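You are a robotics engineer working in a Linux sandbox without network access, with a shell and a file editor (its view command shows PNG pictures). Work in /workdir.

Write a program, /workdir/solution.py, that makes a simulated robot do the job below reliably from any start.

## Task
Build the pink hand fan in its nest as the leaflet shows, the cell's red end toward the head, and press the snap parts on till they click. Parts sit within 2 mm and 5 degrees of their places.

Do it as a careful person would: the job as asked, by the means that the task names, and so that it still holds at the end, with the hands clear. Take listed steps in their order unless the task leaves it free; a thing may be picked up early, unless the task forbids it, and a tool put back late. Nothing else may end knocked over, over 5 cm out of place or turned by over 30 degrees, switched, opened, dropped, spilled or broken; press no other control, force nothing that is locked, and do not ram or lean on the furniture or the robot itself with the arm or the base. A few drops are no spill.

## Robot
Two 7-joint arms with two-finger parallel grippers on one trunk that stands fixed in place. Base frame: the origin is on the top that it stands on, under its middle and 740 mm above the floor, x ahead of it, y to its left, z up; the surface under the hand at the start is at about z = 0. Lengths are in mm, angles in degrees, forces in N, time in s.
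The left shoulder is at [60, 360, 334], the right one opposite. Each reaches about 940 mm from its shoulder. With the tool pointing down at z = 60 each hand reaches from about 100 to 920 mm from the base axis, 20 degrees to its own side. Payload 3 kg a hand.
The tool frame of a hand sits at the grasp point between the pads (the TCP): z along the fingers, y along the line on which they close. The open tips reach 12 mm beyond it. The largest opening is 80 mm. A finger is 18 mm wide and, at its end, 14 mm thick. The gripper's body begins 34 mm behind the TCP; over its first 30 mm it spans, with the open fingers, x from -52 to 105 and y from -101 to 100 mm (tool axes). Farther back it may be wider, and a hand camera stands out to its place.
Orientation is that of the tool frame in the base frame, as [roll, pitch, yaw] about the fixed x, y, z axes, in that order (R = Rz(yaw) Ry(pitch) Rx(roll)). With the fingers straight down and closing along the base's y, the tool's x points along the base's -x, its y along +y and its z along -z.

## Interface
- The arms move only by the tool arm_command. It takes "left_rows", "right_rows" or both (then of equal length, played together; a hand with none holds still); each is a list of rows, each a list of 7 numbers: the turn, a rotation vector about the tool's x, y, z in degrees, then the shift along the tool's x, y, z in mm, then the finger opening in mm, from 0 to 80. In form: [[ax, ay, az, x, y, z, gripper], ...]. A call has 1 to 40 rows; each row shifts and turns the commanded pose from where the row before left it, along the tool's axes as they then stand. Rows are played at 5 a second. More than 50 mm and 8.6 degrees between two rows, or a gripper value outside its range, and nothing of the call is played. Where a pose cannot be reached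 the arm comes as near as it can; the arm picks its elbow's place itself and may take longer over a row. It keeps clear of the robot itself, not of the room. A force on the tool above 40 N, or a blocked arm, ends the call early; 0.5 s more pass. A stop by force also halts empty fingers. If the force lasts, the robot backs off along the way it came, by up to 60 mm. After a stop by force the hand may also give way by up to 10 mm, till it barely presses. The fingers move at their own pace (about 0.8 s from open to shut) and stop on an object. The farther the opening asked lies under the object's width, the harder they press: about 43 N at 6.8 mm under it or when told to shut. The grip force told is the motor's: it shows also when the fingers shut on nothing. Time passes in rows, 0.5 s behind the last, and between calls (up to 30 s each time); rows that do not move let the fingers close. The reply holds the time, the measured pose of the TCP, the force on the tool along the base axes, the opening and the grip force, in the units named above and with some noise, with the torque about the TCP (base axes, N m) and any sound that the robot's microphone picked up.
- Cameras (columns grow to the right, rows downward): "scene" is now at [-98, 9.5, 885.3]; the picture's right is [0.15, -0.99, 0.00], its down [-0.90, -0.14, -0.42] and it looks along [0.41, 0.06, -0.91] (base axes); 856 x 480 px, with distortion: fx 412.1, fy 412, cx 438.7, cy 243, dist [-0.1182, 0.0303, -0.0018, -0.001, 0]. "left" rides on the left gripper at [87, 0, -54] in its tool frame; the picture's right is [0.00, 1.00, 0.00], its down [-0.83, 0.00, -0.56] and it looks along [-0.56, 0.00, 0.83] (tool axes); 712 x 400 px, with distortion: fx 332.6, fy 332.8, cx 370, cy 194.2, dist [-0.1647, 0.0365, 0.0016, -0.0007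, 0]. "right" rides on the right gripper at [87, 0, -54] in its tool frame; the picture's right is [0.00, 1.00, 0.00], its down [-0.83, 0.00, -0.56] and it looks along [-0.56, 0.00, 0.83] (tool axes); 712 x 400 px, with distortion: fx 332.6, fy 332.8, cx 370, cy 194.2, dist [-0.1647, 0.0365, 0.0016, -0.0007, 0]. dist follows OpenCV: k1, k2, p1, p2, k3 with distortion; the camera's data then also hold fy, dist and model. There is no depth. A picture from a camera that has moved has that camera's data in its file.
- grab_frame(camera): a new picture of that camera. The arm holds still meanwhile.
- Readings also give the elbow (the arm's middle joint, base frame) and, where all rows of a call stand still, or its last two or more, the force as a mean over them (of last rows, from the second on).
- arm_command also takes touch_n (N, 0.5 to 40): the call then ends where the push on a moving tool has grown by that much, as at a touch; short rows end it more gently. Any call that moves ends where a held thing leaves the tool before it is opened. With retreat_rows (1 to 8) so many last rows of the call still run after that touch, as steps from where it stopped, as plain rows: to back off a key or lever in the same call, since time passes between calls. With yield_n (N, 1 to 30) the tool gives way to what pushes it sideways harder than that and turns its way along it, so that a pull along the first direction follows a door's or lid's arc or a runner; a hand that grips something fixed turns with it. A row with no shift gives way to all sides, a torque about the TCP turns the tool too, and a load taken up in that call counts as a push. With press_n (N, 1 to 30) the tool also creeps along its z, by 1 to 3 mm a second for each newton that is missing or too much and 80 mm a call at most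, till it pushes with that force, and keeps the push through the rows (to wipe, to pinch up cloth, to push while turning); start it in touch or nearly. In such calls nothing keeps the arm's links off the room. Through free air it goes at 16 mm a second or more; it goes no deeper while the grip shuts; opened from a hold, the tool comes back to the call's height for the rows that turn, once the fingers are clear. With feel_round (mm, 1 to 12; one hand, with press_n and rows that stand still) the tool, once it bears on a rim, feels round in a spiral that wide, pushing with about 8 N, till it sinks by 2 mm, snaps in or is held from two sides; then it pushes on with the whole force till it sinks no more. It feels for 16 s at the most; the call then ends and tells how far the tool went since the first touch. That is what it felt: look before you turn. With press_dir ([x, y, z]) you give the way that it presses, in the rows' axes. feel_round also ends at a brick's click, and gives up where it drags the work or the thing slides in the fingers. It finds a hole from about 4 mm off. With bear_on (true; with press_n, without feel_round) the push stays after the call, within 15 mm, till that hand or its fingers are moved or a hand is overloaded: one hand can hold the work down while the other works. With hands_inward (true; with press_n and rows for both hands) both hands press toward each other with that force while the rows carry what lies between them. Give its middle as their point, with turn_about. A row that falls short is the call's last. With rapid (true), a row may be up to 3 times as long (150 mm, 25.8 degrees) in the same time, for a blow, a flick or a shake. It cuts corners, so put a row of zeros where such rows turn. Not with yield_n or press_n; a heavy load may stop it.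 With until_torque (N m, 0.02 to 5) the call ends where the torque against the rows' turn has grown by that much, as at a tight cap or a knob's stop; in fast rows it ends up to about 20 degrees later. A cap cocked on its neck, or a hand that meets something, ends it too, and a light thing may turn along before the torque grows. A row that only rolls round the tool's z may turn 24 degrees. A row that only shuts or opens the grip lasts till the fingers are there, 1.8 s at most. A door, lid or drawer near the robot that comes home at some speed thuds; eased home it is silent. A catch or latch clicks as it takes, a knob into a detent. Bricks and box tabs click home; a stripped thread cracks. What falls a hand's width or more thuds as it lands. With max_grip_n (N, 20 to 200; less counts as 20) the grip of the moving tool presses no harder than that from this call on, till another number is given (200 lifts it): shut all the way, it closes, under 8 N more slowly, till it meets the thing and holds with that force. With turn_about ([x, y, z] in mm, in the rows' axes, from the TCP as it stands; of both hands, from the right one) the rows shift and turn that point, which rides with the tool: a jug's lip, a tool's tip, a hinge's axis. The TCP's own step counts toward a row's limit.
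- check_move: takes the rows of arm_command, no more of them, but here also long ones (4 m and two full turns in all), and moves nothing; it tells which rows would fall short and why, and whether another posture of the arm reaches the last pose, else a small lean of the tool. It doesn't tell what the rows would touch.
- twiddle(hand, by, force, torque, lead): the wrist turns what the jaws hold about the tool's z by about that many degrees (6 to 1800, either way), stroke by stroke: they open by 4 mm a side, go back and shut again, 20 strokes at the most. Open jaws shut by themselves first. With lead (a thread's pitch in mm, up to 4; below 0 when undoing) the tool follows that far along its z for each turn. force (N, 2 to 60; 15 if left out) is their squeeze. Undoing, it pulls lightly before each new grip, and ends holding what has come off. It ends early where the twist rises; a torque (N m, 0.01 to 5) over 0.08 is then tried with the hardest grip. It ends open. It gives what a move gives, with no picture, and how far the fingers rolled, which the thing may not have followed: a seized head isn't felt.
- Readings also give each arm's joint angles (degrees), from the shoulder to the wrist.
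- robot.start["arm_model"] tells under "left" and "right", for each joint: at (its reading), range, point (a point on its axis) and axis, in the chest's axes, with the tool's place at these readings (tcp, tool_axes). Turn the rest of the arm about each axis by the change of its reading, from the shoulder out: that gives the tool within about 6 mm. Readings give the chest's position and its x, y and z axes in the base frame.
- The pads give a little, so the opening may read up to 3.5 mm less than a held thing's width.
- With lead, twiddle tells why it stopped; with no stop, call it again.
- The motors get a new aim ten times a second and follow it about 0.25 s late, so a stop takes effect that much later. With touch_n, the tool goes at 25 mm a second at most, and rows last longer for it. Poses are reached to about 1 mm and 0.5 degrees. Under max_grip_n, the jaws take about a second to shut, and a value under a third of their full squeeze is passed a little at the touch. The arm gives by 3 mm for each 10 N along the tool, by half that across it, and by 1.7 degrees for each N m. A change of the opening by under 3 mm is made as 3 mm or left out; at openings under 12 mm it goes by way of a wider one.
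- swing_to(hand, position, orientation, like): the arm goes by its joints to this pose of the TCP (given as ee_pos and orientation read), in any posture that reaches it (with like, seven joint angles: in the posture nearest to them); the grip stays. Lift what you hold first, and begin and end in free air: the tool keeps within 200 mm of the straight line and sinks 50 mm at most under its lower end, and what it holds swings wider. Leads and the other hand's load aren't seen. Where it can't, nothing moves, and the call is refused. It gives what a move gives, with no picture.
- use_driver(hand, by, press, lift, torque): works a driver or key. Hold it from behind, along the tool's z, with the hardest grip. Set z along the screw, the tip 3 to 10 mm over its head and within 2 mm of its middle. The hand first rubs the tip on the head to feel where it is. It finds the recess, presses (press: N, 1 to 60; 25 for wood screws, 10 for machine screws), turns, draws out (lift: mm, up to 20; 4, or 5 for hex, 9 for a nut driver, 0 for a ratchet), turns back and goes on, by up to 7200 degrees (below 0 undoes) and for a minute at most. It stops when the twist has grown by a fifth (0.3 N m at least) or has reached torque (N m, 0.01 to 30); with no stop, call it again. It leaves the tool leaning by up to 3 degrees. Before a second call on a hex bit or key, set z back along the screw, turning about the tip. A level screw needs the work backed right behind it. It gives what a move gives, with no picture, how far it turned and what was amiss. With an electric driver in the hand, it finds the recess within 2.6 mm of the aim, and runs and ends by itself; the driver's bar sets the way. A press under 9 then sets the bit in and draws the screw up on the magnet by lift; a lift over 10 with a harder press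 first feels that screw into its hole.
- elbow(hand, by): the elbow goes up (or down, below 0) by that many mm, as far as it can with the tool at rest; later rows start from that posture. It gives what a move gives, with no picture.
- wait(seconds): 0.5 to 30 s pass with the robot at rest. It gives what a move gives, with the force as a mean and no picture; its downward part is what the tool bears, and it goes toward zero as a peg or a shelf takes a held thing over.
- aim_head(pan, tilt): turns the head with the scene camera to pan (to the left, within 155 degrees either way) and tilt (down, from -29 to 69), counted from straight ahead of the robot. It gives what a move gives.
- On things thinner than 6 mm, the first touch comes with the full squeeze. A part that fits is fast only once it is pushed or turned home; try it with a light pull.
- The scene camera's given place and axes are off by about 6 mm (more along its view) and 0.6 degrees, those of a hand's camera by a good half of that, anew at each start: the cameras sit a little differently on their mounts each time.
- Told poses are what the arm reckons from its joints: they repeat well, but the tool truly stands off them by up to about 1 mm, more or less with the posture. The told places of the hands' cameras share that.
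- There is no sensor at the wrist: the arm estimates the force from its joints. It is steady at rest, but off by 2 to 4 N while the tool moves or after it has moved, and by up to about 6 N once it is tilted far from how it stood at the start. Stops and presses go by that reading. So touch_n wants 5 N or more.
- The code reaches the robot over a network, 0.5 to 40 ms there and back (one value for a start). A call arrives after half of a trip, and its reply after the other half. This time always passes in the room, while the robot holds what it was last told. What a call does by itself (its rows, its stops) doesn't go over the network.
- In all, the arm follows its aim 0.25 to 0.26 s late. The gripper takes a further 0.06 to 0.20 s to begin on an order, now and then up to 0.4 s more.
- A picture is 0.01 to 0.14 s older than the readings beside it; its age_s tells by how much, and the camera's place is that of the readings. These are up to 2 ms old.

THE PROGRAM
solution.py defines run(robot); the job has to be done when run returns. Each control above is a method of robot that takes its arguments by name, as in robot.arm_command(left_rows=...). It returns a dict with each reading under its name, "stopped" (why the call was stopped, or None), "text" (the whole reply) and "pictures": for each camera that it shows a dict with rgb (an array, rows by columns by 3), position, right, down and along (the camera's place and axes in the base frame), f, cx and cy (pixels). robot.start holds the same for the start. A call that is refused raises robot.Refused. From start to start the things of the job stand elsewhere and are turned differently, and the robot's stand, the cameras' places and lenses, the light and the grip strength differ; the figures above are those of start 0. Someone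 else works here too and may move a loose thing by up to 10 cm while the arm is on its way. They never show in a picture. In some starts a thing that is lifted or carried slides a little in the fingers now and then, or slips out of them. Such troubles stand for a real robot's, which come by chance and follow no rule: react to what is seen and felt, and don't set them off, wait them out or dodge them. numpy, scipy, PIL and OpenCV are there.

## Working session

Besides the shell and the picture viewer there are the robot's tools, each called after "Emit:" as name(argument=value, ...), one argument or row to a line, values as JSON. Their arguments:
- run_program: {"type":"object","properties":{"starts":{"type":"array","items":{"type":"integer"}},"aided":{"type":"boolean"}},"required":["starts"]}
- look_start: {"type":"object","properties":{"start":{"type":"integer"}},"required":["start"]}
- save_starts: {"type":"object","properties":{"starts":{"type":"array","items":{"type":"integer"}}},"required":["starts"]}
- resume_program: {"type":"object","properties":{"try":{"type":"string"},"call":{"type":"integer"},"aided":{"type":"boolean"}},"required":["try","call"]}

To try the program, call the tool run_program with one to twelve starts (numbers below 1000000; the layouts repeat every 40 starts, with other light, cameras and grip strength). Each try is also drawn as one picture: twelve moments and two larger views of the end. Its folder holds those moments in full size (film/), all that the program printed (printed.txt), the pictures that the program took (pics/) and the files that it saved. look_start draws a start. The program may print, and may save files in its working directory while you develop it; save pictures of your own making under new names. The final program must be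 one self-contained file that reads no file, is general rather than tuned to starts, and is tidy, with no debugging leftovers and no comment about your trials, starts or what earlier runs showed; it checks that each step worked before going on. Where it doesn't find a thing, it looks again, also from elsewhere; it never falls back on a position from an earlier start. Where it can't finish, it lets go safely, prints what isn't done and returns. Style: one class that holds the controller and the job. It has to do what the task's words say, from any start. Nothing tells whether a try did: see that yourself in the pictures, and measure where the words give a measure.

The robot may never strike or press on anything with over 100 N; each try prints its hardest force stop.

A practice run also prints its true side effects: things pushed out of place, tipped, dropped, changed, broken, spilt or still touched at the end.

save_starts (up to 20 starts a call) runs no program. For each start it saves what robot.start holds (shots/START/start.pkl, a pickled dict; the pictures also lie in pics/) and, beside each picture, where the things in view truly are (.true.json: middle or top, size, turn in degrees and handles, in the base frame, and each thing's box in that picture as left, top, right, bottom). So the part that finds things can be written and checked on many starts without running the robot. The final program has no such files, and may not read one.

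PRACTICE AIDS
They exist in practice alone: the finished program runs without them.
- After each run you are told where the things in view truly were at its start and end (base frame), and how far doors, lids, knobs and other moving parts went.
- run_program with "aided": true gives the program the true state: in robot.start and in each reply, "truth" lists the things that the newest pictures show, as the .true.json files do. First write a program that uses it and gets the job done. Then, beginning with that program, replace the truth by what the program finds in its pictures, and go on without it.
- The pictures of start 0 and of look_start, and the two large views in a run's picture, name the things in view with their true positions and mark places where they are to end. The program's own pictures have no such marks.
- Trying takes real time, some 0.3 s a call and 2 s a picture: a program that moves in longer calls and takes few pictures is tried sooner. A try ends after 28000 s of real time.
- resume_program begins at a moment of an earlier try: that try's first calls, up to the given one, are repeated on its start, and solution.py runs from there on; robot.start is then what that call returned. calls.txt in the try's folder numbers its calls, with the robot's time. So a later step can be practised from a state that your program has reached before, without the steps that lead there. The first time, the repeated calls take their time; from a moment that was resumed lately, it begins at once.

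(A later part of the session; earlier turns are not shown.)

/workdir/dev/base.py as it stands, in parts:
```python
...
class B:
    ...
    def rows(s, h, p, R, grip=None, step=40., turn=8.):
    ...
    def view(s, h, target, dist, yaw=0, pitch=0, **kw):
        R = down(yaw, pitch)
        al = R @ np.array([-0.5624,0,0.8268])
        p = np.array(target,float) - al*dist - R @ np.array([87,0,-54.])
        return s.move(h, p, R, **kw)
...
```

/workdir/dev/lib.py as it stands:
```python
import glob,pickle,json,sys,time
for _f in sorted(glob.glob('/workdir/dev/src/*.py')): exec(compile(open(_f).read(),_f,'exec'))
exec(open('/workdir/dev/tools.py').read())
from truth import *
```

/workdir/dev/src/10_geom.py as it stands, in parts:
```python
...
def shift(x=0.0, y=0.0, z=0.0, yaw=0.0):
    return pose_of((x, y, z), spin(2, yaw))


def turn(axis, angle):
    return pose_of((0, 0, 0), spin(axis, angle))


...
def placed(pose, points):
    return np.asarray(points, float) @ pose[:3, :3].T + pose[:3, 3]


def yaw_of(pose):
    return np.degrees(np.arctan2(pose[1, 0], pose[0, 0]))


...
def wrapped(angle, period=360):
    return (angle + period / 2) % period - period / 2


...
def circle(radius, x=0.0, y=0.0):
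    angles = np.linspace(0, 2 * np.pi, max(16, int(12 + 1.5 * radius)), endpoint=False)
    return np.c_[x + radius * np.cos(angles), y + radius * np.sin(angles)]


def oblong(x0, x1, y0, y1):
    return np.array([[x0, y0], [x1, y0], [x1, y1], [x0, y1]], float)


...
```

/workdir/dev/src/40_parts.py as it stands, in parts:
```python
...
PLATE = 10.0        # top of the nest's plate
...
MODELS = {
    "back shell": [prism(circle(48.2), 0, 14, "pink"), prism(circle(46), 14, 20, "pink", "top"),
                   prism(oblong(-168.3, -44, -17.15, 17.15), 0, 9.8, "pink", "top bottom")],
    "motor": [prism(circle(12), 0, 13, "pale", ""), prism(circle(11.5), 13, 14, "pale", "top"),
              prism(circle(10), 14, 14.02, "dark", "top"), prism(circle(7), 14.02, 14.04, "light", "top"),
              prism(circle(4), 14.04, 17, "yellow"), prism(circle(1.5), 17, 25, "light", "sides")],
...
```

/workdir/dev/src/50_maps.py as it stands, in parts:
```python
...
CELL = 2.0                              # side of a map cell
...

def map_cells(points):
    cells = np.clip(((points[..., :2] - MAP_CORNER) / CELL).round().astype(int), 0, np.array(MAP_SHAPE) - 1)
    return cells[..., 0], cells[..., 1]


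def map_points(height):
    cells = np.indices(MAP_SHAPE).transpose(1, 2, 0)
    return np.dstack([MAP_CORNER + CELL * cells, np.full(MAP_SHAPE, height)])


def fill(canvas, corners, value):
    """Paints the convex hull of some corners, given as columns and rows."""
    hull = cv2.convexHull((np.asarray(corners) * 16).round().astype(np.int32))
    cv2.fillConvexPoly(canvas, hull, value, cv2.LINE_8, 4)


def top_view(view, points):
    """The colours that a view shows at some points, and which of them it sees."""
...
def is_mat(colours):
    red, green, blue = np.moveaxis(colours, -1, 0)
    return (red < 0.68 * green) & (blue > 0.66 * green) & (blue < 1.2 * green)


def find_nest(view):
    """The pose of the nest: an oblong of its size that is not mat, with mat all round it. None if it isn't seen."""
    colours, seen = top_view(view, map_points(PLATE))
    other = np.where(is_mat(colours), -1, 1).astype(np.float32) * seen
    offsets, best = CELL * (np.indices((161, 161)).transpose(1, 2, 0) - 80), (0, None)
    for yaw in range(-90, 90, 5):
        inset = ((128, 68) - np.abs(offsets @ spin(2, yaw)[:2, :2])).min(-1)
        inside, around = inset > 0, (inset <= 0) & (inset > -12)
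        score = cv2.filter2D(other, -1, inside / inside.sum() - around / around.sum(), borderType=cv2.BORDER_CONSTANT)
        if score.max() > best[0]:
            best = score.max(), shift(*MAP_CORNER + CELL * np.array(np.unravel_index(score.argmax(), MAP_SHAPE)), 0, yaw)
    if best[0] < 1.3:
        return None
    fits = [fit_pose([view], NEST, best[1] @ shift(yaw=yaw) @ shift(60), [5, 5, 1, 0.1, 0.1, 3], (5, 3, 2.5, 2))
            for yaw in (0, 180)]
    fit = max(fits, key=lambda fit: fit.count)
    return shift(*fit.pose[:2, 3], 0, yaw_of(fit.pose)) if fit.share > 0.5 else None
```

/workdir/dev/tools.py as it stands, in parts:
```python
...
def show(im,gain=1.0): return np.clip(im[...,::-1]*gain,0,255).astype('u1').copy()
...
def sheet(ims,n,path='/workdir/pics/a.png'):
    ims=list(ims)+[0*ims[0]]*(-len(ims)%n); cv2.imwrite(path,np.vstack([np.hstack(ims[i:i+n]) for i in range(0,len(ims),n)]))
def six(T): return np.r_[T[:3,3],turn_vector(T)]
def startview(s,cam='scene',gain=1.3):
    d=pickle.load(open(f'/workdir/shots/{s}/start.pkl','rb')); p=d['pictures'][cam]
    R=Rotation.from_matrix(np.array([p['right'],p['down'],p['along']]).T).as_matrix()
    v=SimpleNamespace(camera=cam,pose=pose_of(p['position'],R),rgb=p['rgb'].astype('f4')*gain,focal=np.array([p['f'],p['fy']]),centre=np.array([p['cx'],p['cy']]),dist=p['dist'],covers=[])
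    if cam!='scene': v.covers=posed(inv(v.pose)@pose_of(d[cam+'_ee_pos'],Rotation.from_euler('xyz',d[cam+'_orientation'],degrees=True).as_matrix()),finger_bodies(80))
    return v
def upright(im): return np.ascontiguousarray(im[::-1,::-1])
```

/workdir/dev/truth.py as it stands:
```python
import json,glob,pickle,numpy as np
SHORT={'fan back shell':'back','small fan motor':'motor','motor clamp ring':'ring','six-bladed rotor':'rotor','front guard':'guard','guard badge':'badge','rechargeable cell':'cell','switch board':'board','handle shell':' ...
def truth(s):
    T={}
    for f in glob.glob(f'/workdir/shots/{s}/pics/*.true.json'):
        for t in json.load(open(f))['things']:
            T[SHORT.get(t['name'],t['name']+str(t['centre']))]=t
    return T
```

View /workdir/pics/a.png

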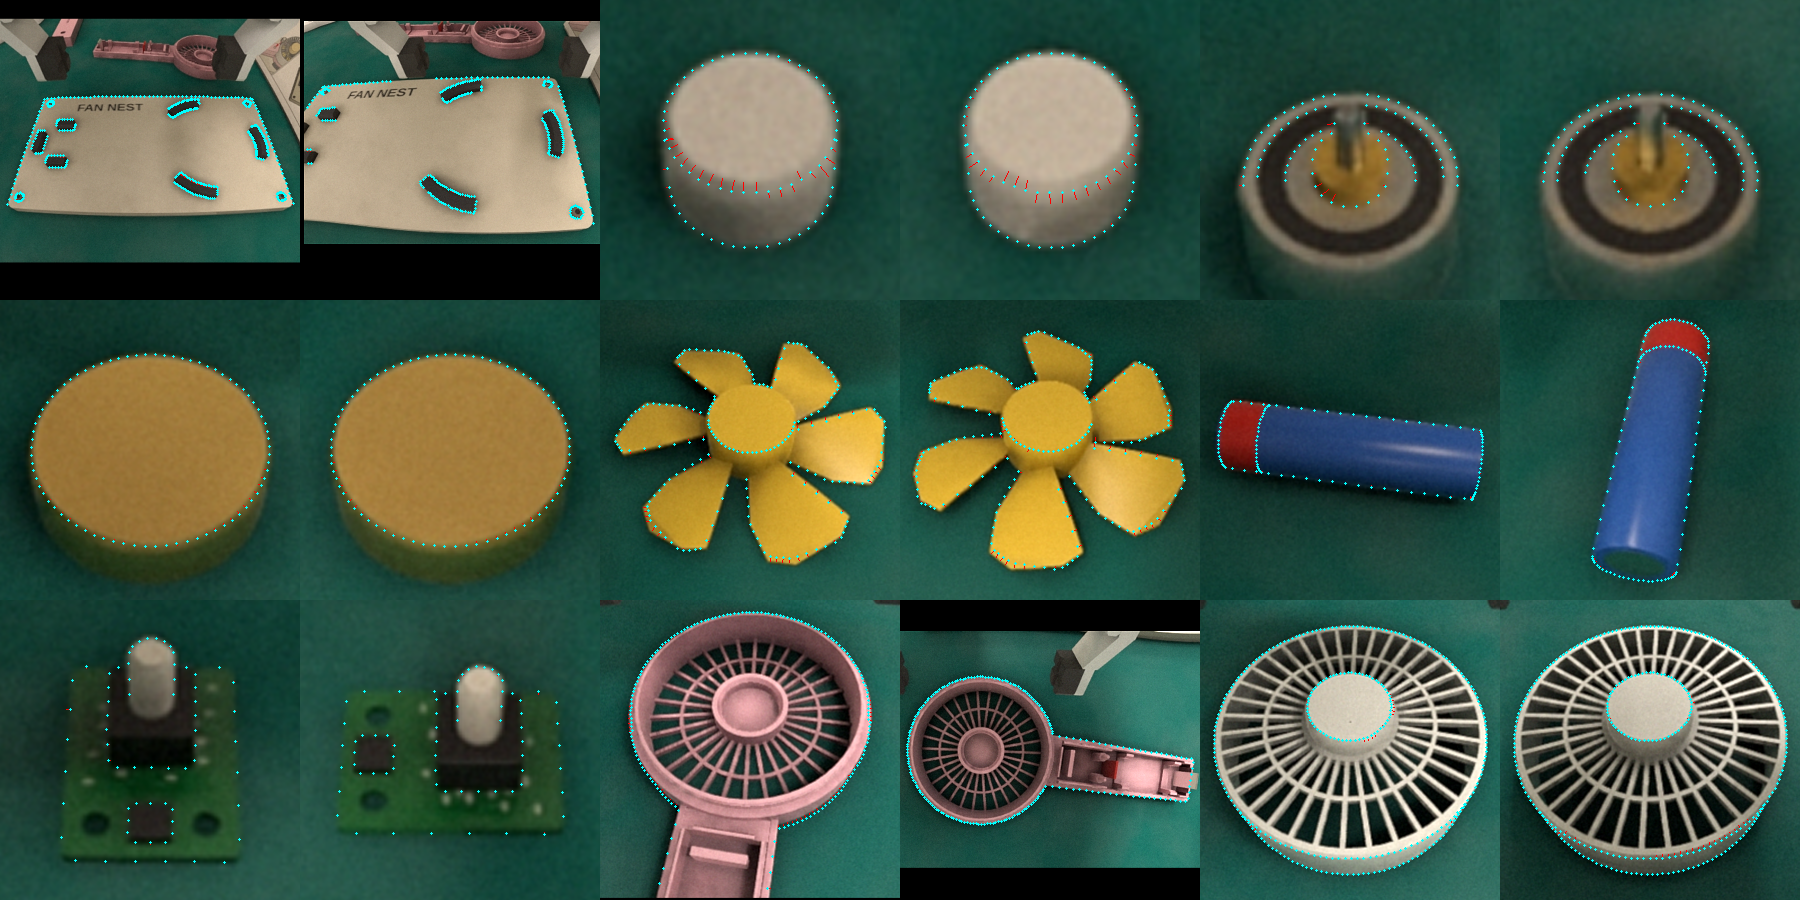

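```bash
cd /workdir; cat > dev/t.py <<'E'
import sys; sys.path.insert(0,'/workdir/dev')
from lib import *
ims=[]
for s in (1,5,6,14,18,27):
    v=startview(s); c,seen=top_view(v,map_points(10)); im=show(c); m=is_mat(c)&seen; im[m]=im[m]//2+np.array([100,0,100],'u1'); ims.append(cv2.resize(upright(im),None,fx=.65,fy=.65)); print(np.median(c[200:300,200:600].reshape(-1,3),0))
sheet(ims,3)
E
python dev/t.py
```

```text
[37.11 85.01 79.71]
[34.   80.23 69.57]
[36.14 86.21 75.98]
[32.36 85.8  80.23]
[34.59 83.32 71.09]
[ 43.34 103.31  93.82]
```

View /workdir/pics/a.png

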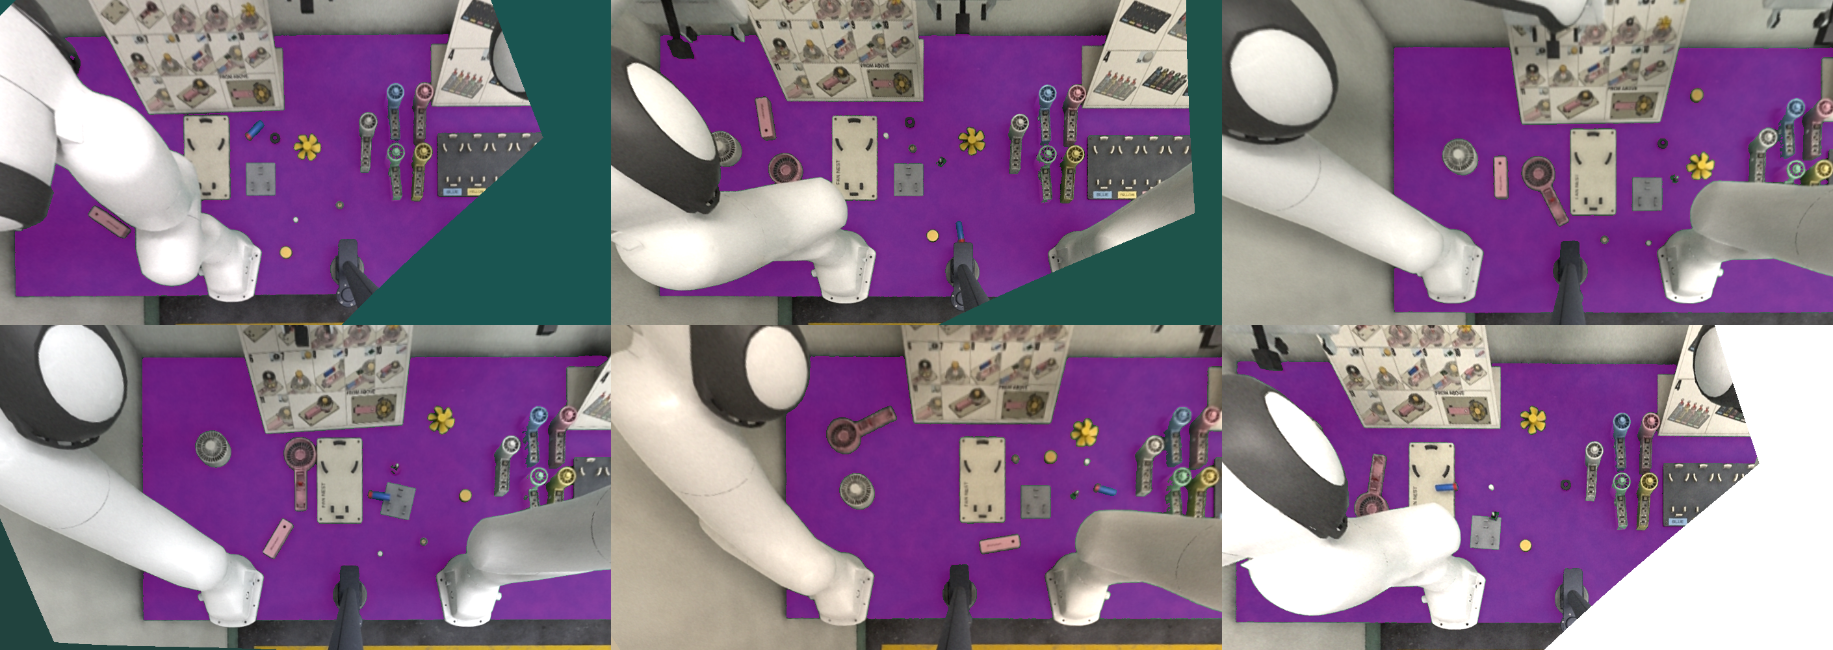

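```bash
cd /workdir; python - <<'E'
import re
f='dev/src/50_maps.py'; s=open(f).read()
s=s.replace("inside, around = inset > 0, (inset <= 0) & (inset > -12)","inside, around = inset > 0, (inset < -6) & (inset > -16)").replace("best[0] < 1.3","best[0] < 0.8").replace("[5, 5, 1, 0.1, 0.1, 3]","[5, 5, 4, 0.1, 0.1, 3]").replace("fit.share > 0.5","fit.share > 0.4")
open(f,'w').write(s)
E
cat > dev/t.py <<'E'
import sys; sys.path.insert(0,'/workdir/dev')
from lib import *
N={}; rows=[]; col={}
names='back handle guard rotor badge ring motor board button cell rest'.split()
for s in range(40):
    v=startview(s); n=find_nest(v); T=truth(s)
    if n is None: print(s,None); continue
    P=placed(n,[[x,y,10] for x in range(-170,50,8) for y in range(-55,40,8)]); c,_=top_view(v,P[None]); plate=np.median(c[0],0)
    N[s]=n,plate; v.rgb=(v.rgb*(200/plate)).astype('f4'); row=[]
    for k in names:
        r=60 if k in('back','handle','guard','rotor','rest') else 40 if k=='cell' else 28
        if k not in T: row.append(np.zeros((112,112,3),'u1')); continue
        g=np.linspace(r,-r,112); X,Y=np.meshgrid(g,g,indexing='ij'); c,_=top_view(v,np.dstack([X,Y,0*X])+T[k]['centre']); row.append(show(c))
    rows.append(np.vstack(row))
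pickle.dump(N,open('dev/nests.pkl','wb')); print(len(N),[int(yaw_of(n[0])) for n in N.values()])
cv2.imwrite('pics/a.png',np.hstack(rows[::3]+rows[1:8:3]))
E
python dev/t.py
```

```text
40 [0, 0, 0, 0, 0, 0, 0, 0, 0, 0, 0, 0, 0, 0, 0, 0, 0, 0, 0, 0, 0, 0, 0, 0, 0, 0, 0, 0, 0, 0, 0, 0, 0, 0, 0, 0, 0, 0, 0, 0]
```

View /workdir/pics/a.png

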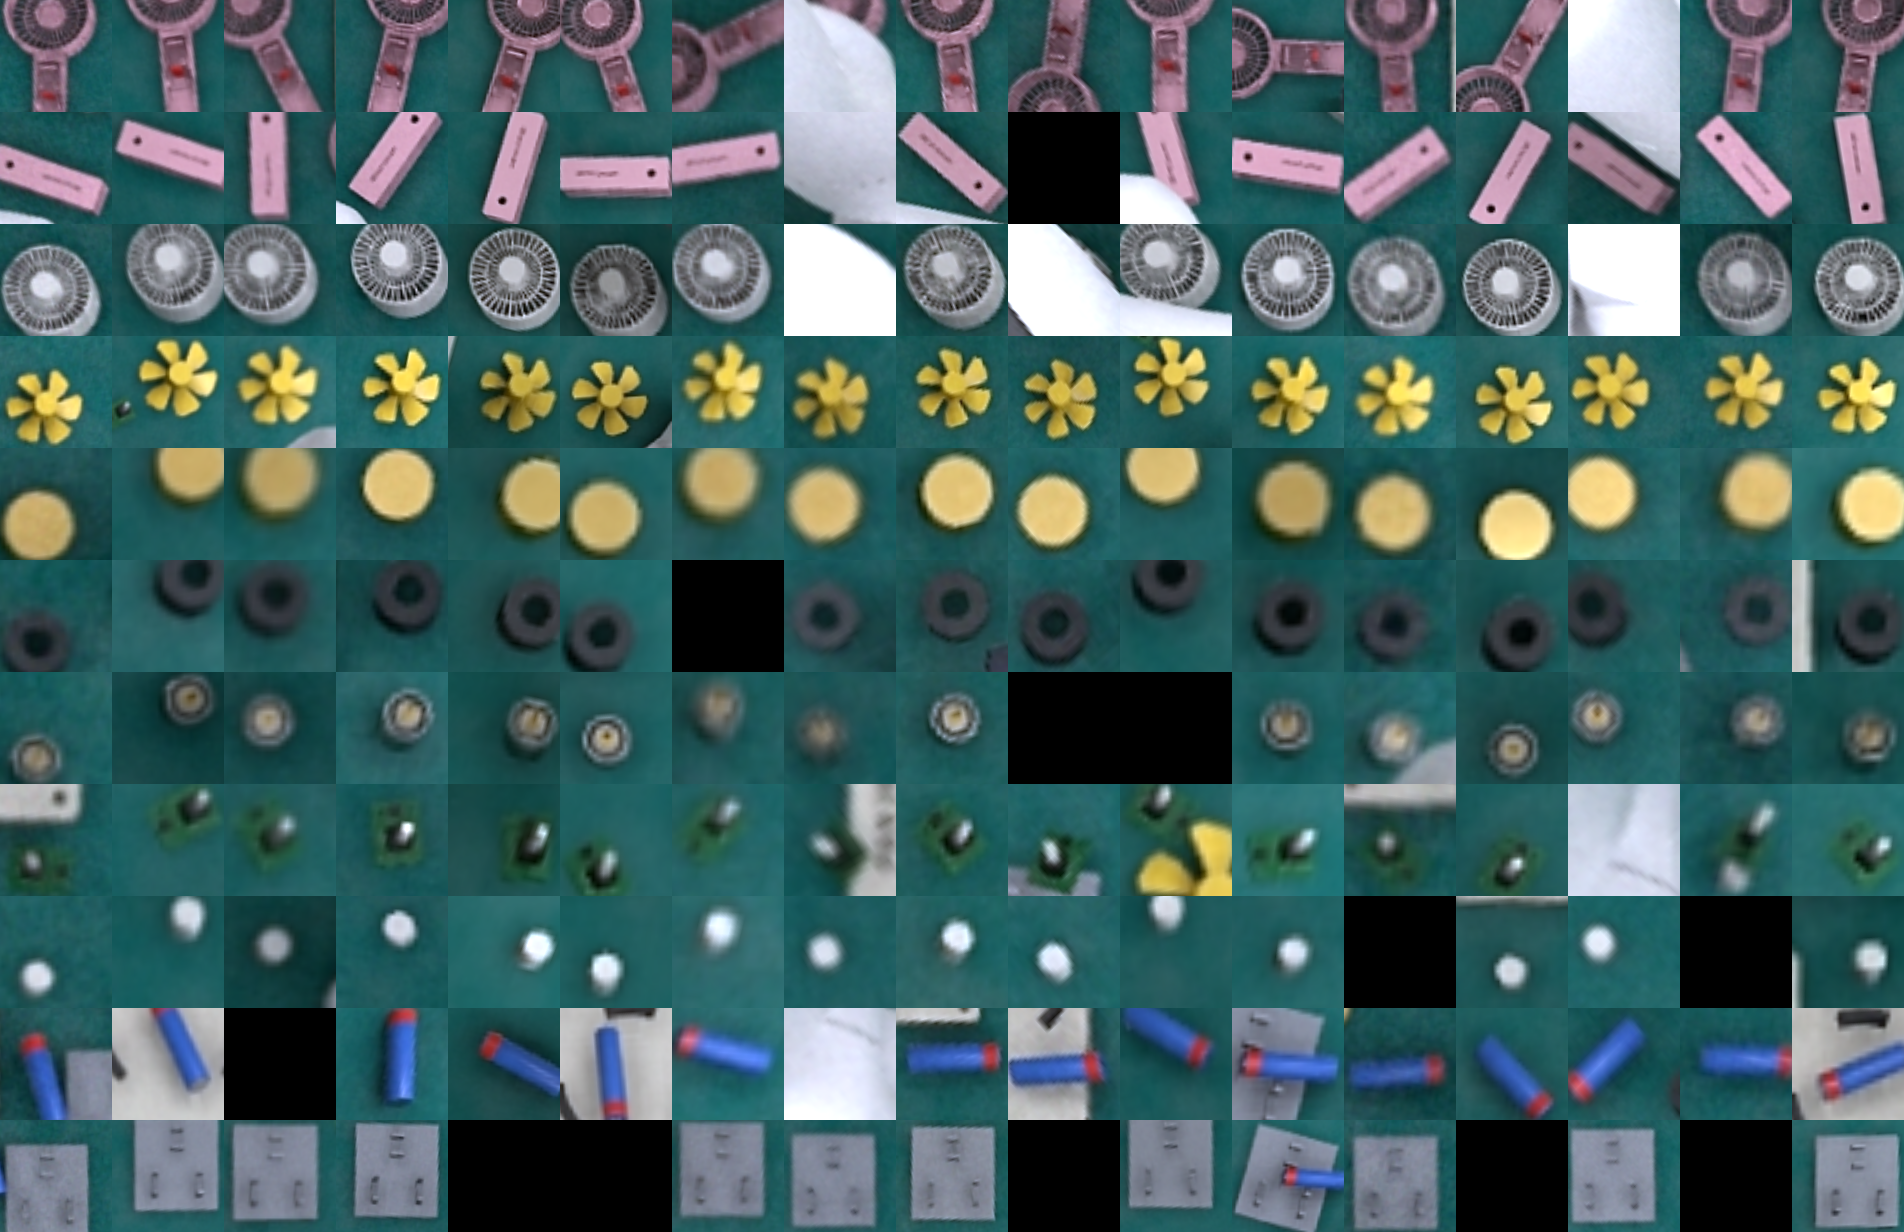

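```bash
cd /workdir; python - <<'E'
f='dev/src/50_maps.py'; s=open(f).read()
s=s[:s.index('def find_nest')]
s+='''def colour_shares(colours):
    """For each colour of the palette, how well each pixel goes with it."""
    def features(rgb):
        red, green, blue = np.moveaxis(np.log(np.asarray(rgb, np.float32) + 10), -1, 0)
        return np.stack([red - green, blue - green, 0.35 * green], -1)

    pixels = features(colours)
    likes = [np.exp(-((pixels - features(rgb)) ** 2).sum(-1) / 0.035) + 1e-12 for rgb in PALETTE.values()]
    return dict(zip(PALETTE, likes / np.sum(likes, 0)))


def stencils(look, pose, camera, half):
    """Masks, by colour, of a thing as a camera sees it against the table, and a mask of its surroundings."""
    labels, names = np.zeros((4 * half + 2, 4 * half + 2), np.uint8), [None]
    for colours, corners in look:
        points = placed(pose, corners)
        points = camera + (points - camera) * ((camera[2] - pose[2, 3]) / (camera[2] - points[:, 2:]))
        names += [colours] * (colours not in names)
        fill(labels, (points - pose[:3, 3])[:, 1::-1] * 2 / CELL + 2 * half + 0.5, names.index(colours))
    away = cv2.distanceTransform((labels == 0).astype(np.uint8), cv2.DIST_L2, 3) * CELL / 2
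    masks = [(name, labels == i) for i, name in enumerate(names) if name] + [(None, (away > 3) & (away < 10))]
    return [(name, cv2.resize(mask.astype(np.float32), None, fx=0.5, fy=0.5, interpolation=cv2.INTER_AREA))
            for name, mask in masks if mask.any()]


def match(view, look, near, radius, yaws, count=1):
    """The best scores and poses for a thing's colours within a square round a point."""
    reach = max(norm(corners[:, :2], axis=1).max() + 1.5 * corners[:, 2].max() for _, corners in look)
    half, span = int((1.15 * reach + 12) / CELL), int(radius / CELL)
    offsets = CELL * (np.indices((2 * (span + half) + 1,) * 2).transpose(1, 2, 0) - span - half)
    colours, seen = top_view(view, near + np.dstack([offsets, 0 * offsets[..., 0]]))
    shares = colour_shares(colours)
    maps = {name: sum(shares[colour] for colour in name.split()) for name, _ in look if name}
    maps[None] = np.maximum(shares["mat"] + 0.7 * shares["green"], 0.6 * (1 - next(iter(maps.values()))))
    maps = {name: np.where(seen, values, 0.25).astype(np.float32) for name, values in maps.items()}
    scores = []
    for yaw in yaws:
        masks = stencils(look, shift(*near, yaw), view.pose[:3, 3], half)
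        agree = [cv2.matchTemplate(maps[name], mask / mask.sum(), cv2.TM_CCORR) for name, mask in masks]
        weights = np.array([mask.sum() ** 0.3 for _, mask in masks])
        scores.append(np.exp(np.average(np.log(np.maximum(agree, 0.02)), 0, weights)))
    best, found = np.max(scores, 0), []
    for _ in range(count):
        row, column = np.unravel_index(best.argmax(), best.shape)
        yaw = yaws[np.argmax([score[row, column] for score in scores])]
        found.append((best[row, column], shift(*near + CELL * np.array([row - span, column - span, 0]), yaw)))
        cv2.circle(best, (int(column), int(row)), int(max(20, 0.6 * reach) / CELL), 0, -1)
    return found


def spot(view, name, near, radius, count=3):
    """Likely places of a thing in a view, best first, each as a score and a pose."""
    period, step = TURNS.get(name, (1, 1))
    found = []
    for _, pose in match(view, LOOKS[name], np.asarray(near, float), radius, np.arange(0, period, step), count):
        yaws = yaw_of(pose) + (step * np.arange(-2, 3) / 3 if period > 1 else np.zeros(1))
        found += match(view, LOOKS[name], pose[:3, 3], 16, yaws)
    return sorted(found, key=lambda item: -item[0])

'''
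s=s.replace('''

def map_cells''','''# Colours under light in which the nest's plate is 200, 200, 200.
PALETTE = {"mat": (30, 92, 94), "green": (36, 85, 48), "pink": (175, 118, 145), "yellow": (220, 190, 60),
           "gold": (225, 188, 110), "white": (205, 208, 218), "grey": (118, 124, 138), "black": (55, 60, 66),
           "blue": (55, 95, 190), "red": (200, 55, 55)}


def map_cells''',1)
open(f,'w').write(s)
f='dev/src/40_parts.py'; s=open(f).read()
s+='''

def patch(colours, outline, bottom, top):
    return colours, np.array([[*corner, z] for z in (bottom, top) for corner in outline])


# What each thing looks like: patches of colour, painted in turn. A patch without a colour may have any.
LOOKS = {
    "nest": [patch("white grey black pink gold", oblong(-188, 68, -68, 68), 0, PLATE)],
    "cell rest": [patch("grey", oblong(-50, 50, -45, 45), 0, 5)],
    "back shell": [patch("pink red", oblong(-168, -44, -17, 17), 0, 11), patch("pink", circle(48), 0, 18),
                   patch("pink grey black", circle(41), 17, 18)],
    "motor": [patch("", circle(12), 0, 14), patch("grey black white", circle(11.5), 13, 14),
              patch("gold white grey yellow", circle(7), 14, 15), patch("gold yellow white", circle(4), 14, 17)],
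    "clamp ring": [patch("black", circle(17), 0, 10), patch("mat black", circle(9), 9, 10),
                   patch("mat", circle(6), 9, 10)],
    "rotor": [("yellow gold", body.corners) for body in MODELS["rotor"]],
    "front guard": [patch("white grey", circle(48), 0, 23), patch("white grey black", circle(44), 22, 23),
                    patch("white", circle(14), 24, 32)],
    "badge": [patch("", circle(18), 0, 10), patch("gold", circle(17.5), 9, 10)],
    "cell": [(body.tint, body.corners) for body in MODELS["cell"]],
    "switch board": [patch("green", oblong(-20, 12, -12, 12), 0, 1.6), patch("black green grey", oblong(-6, 6, -6, 6), 2, 9),
                     patch("white grey", circle(2.5), 10, 19)],
    "handle shell": [patch("pink", oblong(-59.5, 59.5, -17, 17), 0, 17), patch("black mat grey", circle(3), 16, 17)],
    "push button": [patch("white grey", circle(7.5), 0, 9), patch("white", circle(6), 8, 9)],
}
LOOKS["handle shell"][1][1][:, 0] += 40.5
# After what turn a thing looks the same again, and in what steps it is sought.
TURNS = {"nest": (360, 10), "cell rest": (180, 10), "back shell": (360, 8), "rotor": (60, 10), "cell": (360, 15),
         "switch board": (360, 20), "handle shell": (360, 10)}
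'''
s=s.replace('''patch("black mat grey", circle(3), 16, 17)''','''patch("black mat grey", circle(3, 40.5), 16, 17)''').replace('''LOOKS["handle shell"][1][1][:, 0] += 40.5\n''','')
open(f,'w').write(s)
E
cat >> dev/tools.py <<'E'
NM={'back shell':'back','motor':'motor','clamp ring':'ring','rotor':'rotor','front guard':'guard','badge':'badge','cell':'cell','switch board':'board','handle shell':'handle','push button':'button','cell rest':'rest'}
CX={'back shell':-60,'switch board':-4}
E
cat > dev/t_spot.py <<'E'
import sys; sys.path.insert(0,'/workdir/dev')
from lib import *
N=pickle.load(open('dev/nests.pkl','rb')); R={}
for s in map(int,sys.argv[1:]):
    v=startview(s); n,plate=N[s]; v.rgb=(v.rgb*(200/plate)).astype('f4'); T=truth(s); t=time.time()
    L=T['leaflet']; c=placed(inv(v.pose)@shift(*L['centre'][:2],0,L['yaw']+90),[[x,y,z] for y in(-225,225) for x,z in((-90,0),(98,0),(0,280))]); v.covers=[SimpleNamespace(corners=c)]
    F={k:spot(v,k,placed(n,(-110,0,0)),480) for k in NM}
    cen=lambda k,p:placed(p,(CX.get(k,0),0,0))[:2]
    off=np.median([cen(k,F[k][0][1])-T[NM[k]]['centre'][:2] for k in NM if NM[k] in T],0); o=[]
    for k in NM:
        if NM[k] not in T: o.append(f'{NM[k]}?{F[k][0][0]:.2f}'); continue
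        e=[norm(cen(k,p)-T[NM[k]]['centre'][:2]-off) for _,p in F[k]]; i=int(np.argmin(e)); per=TURNS.get(k,(0,))[0]
        dy=wrapped(yaw_of(F[k][i][1])-T[NM[k]]['yaw']-90,per) if per==360 else 0
        other=max([f[0] for f,d in zip(F[k],e) if d>25]+[0])
        o.append(f'{NM[k]}:{F[k][i][0]*100:.0f}/{other*100:.0f}'+('' if e[i]<10 and i==0 else f'!{i},{e[i]:.0f}')+('' if abs(dy)<15 else f'Y{dy:.0f}'))
    print(s,' '.join(o),round(time.time()-t))
E
export OMP_NUM_THREADS=1; (python dev/t_spot.py $(seq 0 2 39) > /tmp/a.txt & python dev/t_spot.py $(seq 1 2 39) > /tmp/b.txt; wait); sort -n /tmp/a.txt /tmp/b.txt
```

```text
0 back:76/40 motor:82/77 ring:72/63 rotor:96/0 guard:91/74 badge:96/70 cell:68/35Y179 board:79/41 handle:69/69!1,22 button:83/69 rest:72/61 5
1 back:36/39!1,191Y-131 motor:93/78 ring:74/61 rotor:96/0 guard:72/72!0,491 badge:95/70 cell:60/42 board:35/44!2,609Y53 handle:67/61!0,16 button:88/67 rest:73/52 5
2 back:71/37 motor:81/87!1,6 ring:67/62 rotor:94/0 guard:91/73 badge:95/66 cell:49/35 board:73/43!0,11Y-176 handle:69/69!0,16 button?0.83 rest?0.74 5
3 back:49/39!1,4Y176 motor:80/84!1,3 ring:74/63 rotor:96/0 guard:89/72 badge:96/69 cell:48/36!0,10 board:84/44 handle:68/70!2,22 button:85/65 rest:74/61 5
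4 back:47/42!1,2Y178 motor:87/73 ring:71/61 rotor:93/0 guard:83/75 badge:94/70 cell:44/36 board:71/43 handle:68/70!1,20 button?0.67 rest?0.75 5
5 back:57/57!0,127Y-160 motor:83/80 ring:82/60 rotor:97/0 guard:73/72 badge:95/68 cell:72/36 board:78/43Y173 handle:70/67!0,23Y-179 button:83/65 rest:74/54 5
6 back:47/42!1,5Y-174 motor:89/76 ring:63/64!1,398 rotor:90/0 guard:88/74!0,12 badge:92/66 cell?0.36 board:81/44Y38 handle:67/70!2,26Y179 button:69/68 rest:74/61 5
7 back:45/31!1,5Y179 motor:79/77 ring:76/63 rotor:95/0 guard:89/71 badge:93/66 cell:48/36 board:82/44 handle:65/67!2,21Y-180 button:78/71 rest:72/60 5
8 back:46/40!1,4Y-180 motor:85/80 ring:80/64 rotor:96/0 guard:86/71 badge:94/72 cell:67/41 board:81/44 handle:68/69!1,24 button:82/70 rest:73/60 5
9 back:78/41 motor:88/74 ring:82/62 rotor:97/0 guard:90/71!0,10 badge:96/71 cell:68/36 board:84/44 handle:68/70!1,27 button:85/65 rest:73/59 5
10 back:47/34!1,3Y179 motor:83/78 ring:74/60 rotor:96/0 guard:90/74 badge:90/62 cell:67/36 board:78/43Y-29 handle:68/68!0,204Y90 button:82/66 rest:74/60 5
11 back:74/38 motor:85/87!1,1 ring:63/63!0,21 rotor:94/0 guard:88/73 badge:95/64 cell:36/36!0,231Y162 board:75/44Y45 handle:65/68!2,26 button:84/63 rest:73/60 5
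12 back:47/35!1,5Y177 motor:84/79 ring:68/64 rotor:95/0 guard:89/72 badge:94/57 cell:82/36 board:82/44Y49 handle:64/69!2,22Y-180 button:84/69 rest?0.73 5
13 back:48/39!1,2Y178 motor:97/74 ring:76/63 rotor:94/0 guard:81/72 badge:95/66 cell:51/36 board:61/0!2,3Y-59 handle:66/68!1,18 button:87/77 rest:73/54 5
14 back:77/43 motor:89/77 ring:62/62!0,325 rotor:94/67 guard:87/72 badge:96/73 cell:73/36 board:88/43Y17 handle:66/69!2,21 button:85/65 rest:72/59 5
15 back:46/39!1,8Y179 motor:91/78 ring:71/61 rotor:97/0 guard:76/72 badge:93/65 cell:44/35 board:83/44 handle:63/69!2,16Y-180 button:84/67 rest?0.73 5
16 back:46/37!1,4Y177 motor:87/74 ring:65/63!0,23 rotor:96/0 guard:89/72 badge:93/65 cell:47/35 board:83/44 handle:68/69!1,23 button:78/69 rest:73/60 5
17 back:48/40!1,4Y175 motor:98/86 ring:79/60 rotor:95/0 guard:91/74 badge:95/70 cell:47/36 board:73/0Y-37 handle:67/71!2,25 button:87/78 rest?0.74 5
18 back:51/35!1,6Y-161 motor:82/92!1,0 ring?0.64 rotor:89/0 guard:89/73 badge:91/69 cell:37/36 board:83/44 handle:65/66!1,25Y-180 button:86/67 rest:74/61 5
19 back:75/39 motor:84/81 ring:62/62!0,370 rotor:92/0 guard:80/72 badge:95/72 cell:40/36 board:58/0!1,2Y154 handle:63/69!2,22Y178 button:80/63 rest:72/57 5
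20 back:74/41 motor:86/73 ring:72/64 rotor:94/0 guard:90/75 badge:92/70 cell:73/36 board:78/44Y-180 handle:68/69!2,25 button:63/69!2,125 rest?0.74 5
21 back:34/34!0,68Y53 motor:74/77!1,3 ring:74/62 rotor:92/0 guard:72/72!0,350 badge:92/72 cell:34/36!1,422Y166 board:55/0!1,4 handle:47/55!2,248 button:86/63 rest:74/52 5
22 back:75/46 motor:82/85!1,1 ring:79/63 rotor:92/0 guard:91/72 badge:94/69 cell:54/36 board:77/44Y177 handle:64/69!2,22Y-180 button:87/63 rest?0.73 5
23 back:49/40!1,5Y178 motor:79/81!1,4 ring:65/62!0,18 rotor:72/0!1,6 guard:88/72 badge:80/72 cell:76/35 board:78/44Y-21 handle:66/70!2,26Y-180 button:84/65 rest:74/62 5
24 back:74/32 motor:91/81 ring:78/61 rotor:95/0 guard:87/72 badge:94/68 cell:76/36 board:86/44 handle:65/68!2,22Y-179 button:84/67 rest:73/60 5
25 back:49/38!1,3Y177 motor:82/89!1,3 ring:66/62!0,18 rotor:95/0 guard:90/70 badge:94/66 cell:61/35 board:80/37 handle:67/68!1,20 button:89/64 rest:73/60 5
26 back:48/34!1,6Y179 motor:83/82 ring:67/63!0,16 rotor:92/0 guard:88/73 badge:93/73 cell:53/36Y-22 board:83/44Y15 handle:64/70!2,24 button:83/67 rest?0.73 4
27 back:59/33 motor?0.79 ring:79/60 rotor:97/0 guard:73/73!0,108 badge:94/69 cell:58/35 board:75/0Y-23 handle?0.67 button:86/66 rest?0.70 4
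28 back:76/37 motor:81/90!1,2 ring:72/63 rotor:94/0 guard:90/73 badge:95/67 cell:68/36 board:63/0 handle:66/69!1,23Y-179 button:87/63 rest?0.75 5
29 back:78/38 motor:81/79 ring:71/61 rotor:96/0 guard:91/72 badge:97/70 cell:62/35 board:65/0 handle:63/71!2,28 button:81/65 rest?0.73 5
30 back:77/39 motor?0.81 ring:66/64 rotor:96/0 guard:84/71 badge:95/66 cell:69/45 board:76/43Y-169 handle:63/68!2,25 button:86/66 rest:74/56 5
31 back:70/39 motor:82/74 ring:62/62!0,23 rotor:96/0 guard:83/72 badge:93/66 cell:41/35 board:78/43Y27 handle:67/70!1,22Y-180 button:78/71 rest:73/61 5
32 back:73/42 motor:83/74 ring:61/61!0,365 rotor:96/0 guard:90/75 badge:95/67 cell:64/36 board:73/43Y-170 handle:68/69!1,27 button:76/71 rest?0.73 5
33 back:73/37 motor:85/75 ring:66/60!0,19 rotor:94/0 guard:91/72 badge:94/72 cell:59/36 board:81/44 handle:67/67!1,21Y179 button:78/70 rest:68/60 5
34 back:46/34!1,7Y179 motor:74/76!2,5 ring:61/61!1,398 rotor:96/0 guard:88/74 badge:95/64 cell:64/35 board:81/43 handle:63/69!2,27Y180 button:86/65 rest?0.73 5
35 back:47/43!1,3Y180 motor:89/73 ring:79/63 rotor:91/0 guard:89/70 badge:92/65 cell:59/36 board:83/43 handle:66/68!2,23 button:79/68 rest?0.74 5
36 back:48/38!1,5Y177 motor:83/85!1,2 ring:62/62!0,286 rotor:91/0 guard:89/72 badge:95/67 cell:41/35 board:77/43 handle:66/69!2,21 button?0.83 rest:74/61 5
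37 back:47/40!1,4Y179 motor:85/75 ring:63/62 rotor:96/0 guard:87/72 badge:94/69 cell:71/36 board:87/43 handle:69/69!0,132Y-100 button:81/64 rest:72/58 5
38 back:75/37 motor:91/79 ring:77/63 rotor:96/0 guard:88/72 badge:96/70 cell:59/36Y-179 board:84/0 handle:67/72!2,20Y180 button:83/64 rest:73/59 4
39 back:72/34 motor:88/74 ring:62/62!0,481 rotor:95/0 guard:90/74 badge:95/68 cell:70/35 board:87/44 handle:64/69!2,23Y179 button:83/70 rest?0.74 4
```

```bash
cd /workdir; cat > dev/t.py <<'E'
import sys; sys.path.insert(0,'/workdir/dev')
from lib import *
N=pickle.load(open('dev/nests.pkl','rb')); ims=[]
for s in (37,3,34):
    v=startview(s); n,plate=N[s]; v.rgb=(v.rgb*(200/plate)).astype('f4')
    g=np.arange(-220,220,2.); h=np.arange(-440,440,2.); X,Y=np.meshgrid(g,h,indexing='ij'); c,_=top_view(v,np.dstack([X,Y,0*X])+placed(n,(-110,0,0)))
    sh=colour_shares(c); k=sum(sh[n_][...,None]*np.array(PALETTE[n_]) for n_ in PALETTE)
    ims+=[cv2.resize(upright(show(i)),None,fx=2,fy=2,interpolation=0) for i in (c,k)]
    print([(round(a,2),six(p)[[0,1,5]].round()) for a,p in spot(v,'back shell',placed(n,(-110,0,0)),480)],truth(s)['back'])
sheet(ims,2)
E
python dev/t.py
```

```text
[(np.float32(0.75), array([429., 183.,  -8.])), (np.float32(0.47), array([319., 201., 171.])), (np.float32(0.4), array([215., 279., 144.]))] {'name': 'fan back shell', 'centre': [379.0, 201.0, 10.0], 'size': [96.0, 216.0, 20.0], 'yaw': -98.0, 'tilt': 0, 'foot_top_z': [0.0, 20.0]}
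[(np.float32(0.78), array([436., 211.,   5.])), (np.float32(0.49), array([ 324.,  207., -179.])), (np.float32(0.39), array([386., 353., 112.]))] {'name': 'fan back shell', 'centre': [366.0, 215.0, 10.0], 'size': [96.0, 216.0, 20.0], 'yaw': -85.0, 'tilt': 0, 'foot_top_z': [0.0, 20.0]}
[(np.float32(0.72), array([383., 194.,   0.])), (np.float32(0.46), array([ 277.,  194., -179.])), (np.float32(0.34), array([215., 332., 109.]))] {'name': 'fan back shell', 'centre': [349.0, 191.0, 10.0], 'size': [96.0, 216.0, 20.0], 'yaw': -88.0, 'tilt': 0, 'foot_top_z': [0.0, 20.0], 'box': [290, -38, 403, 17]}
```

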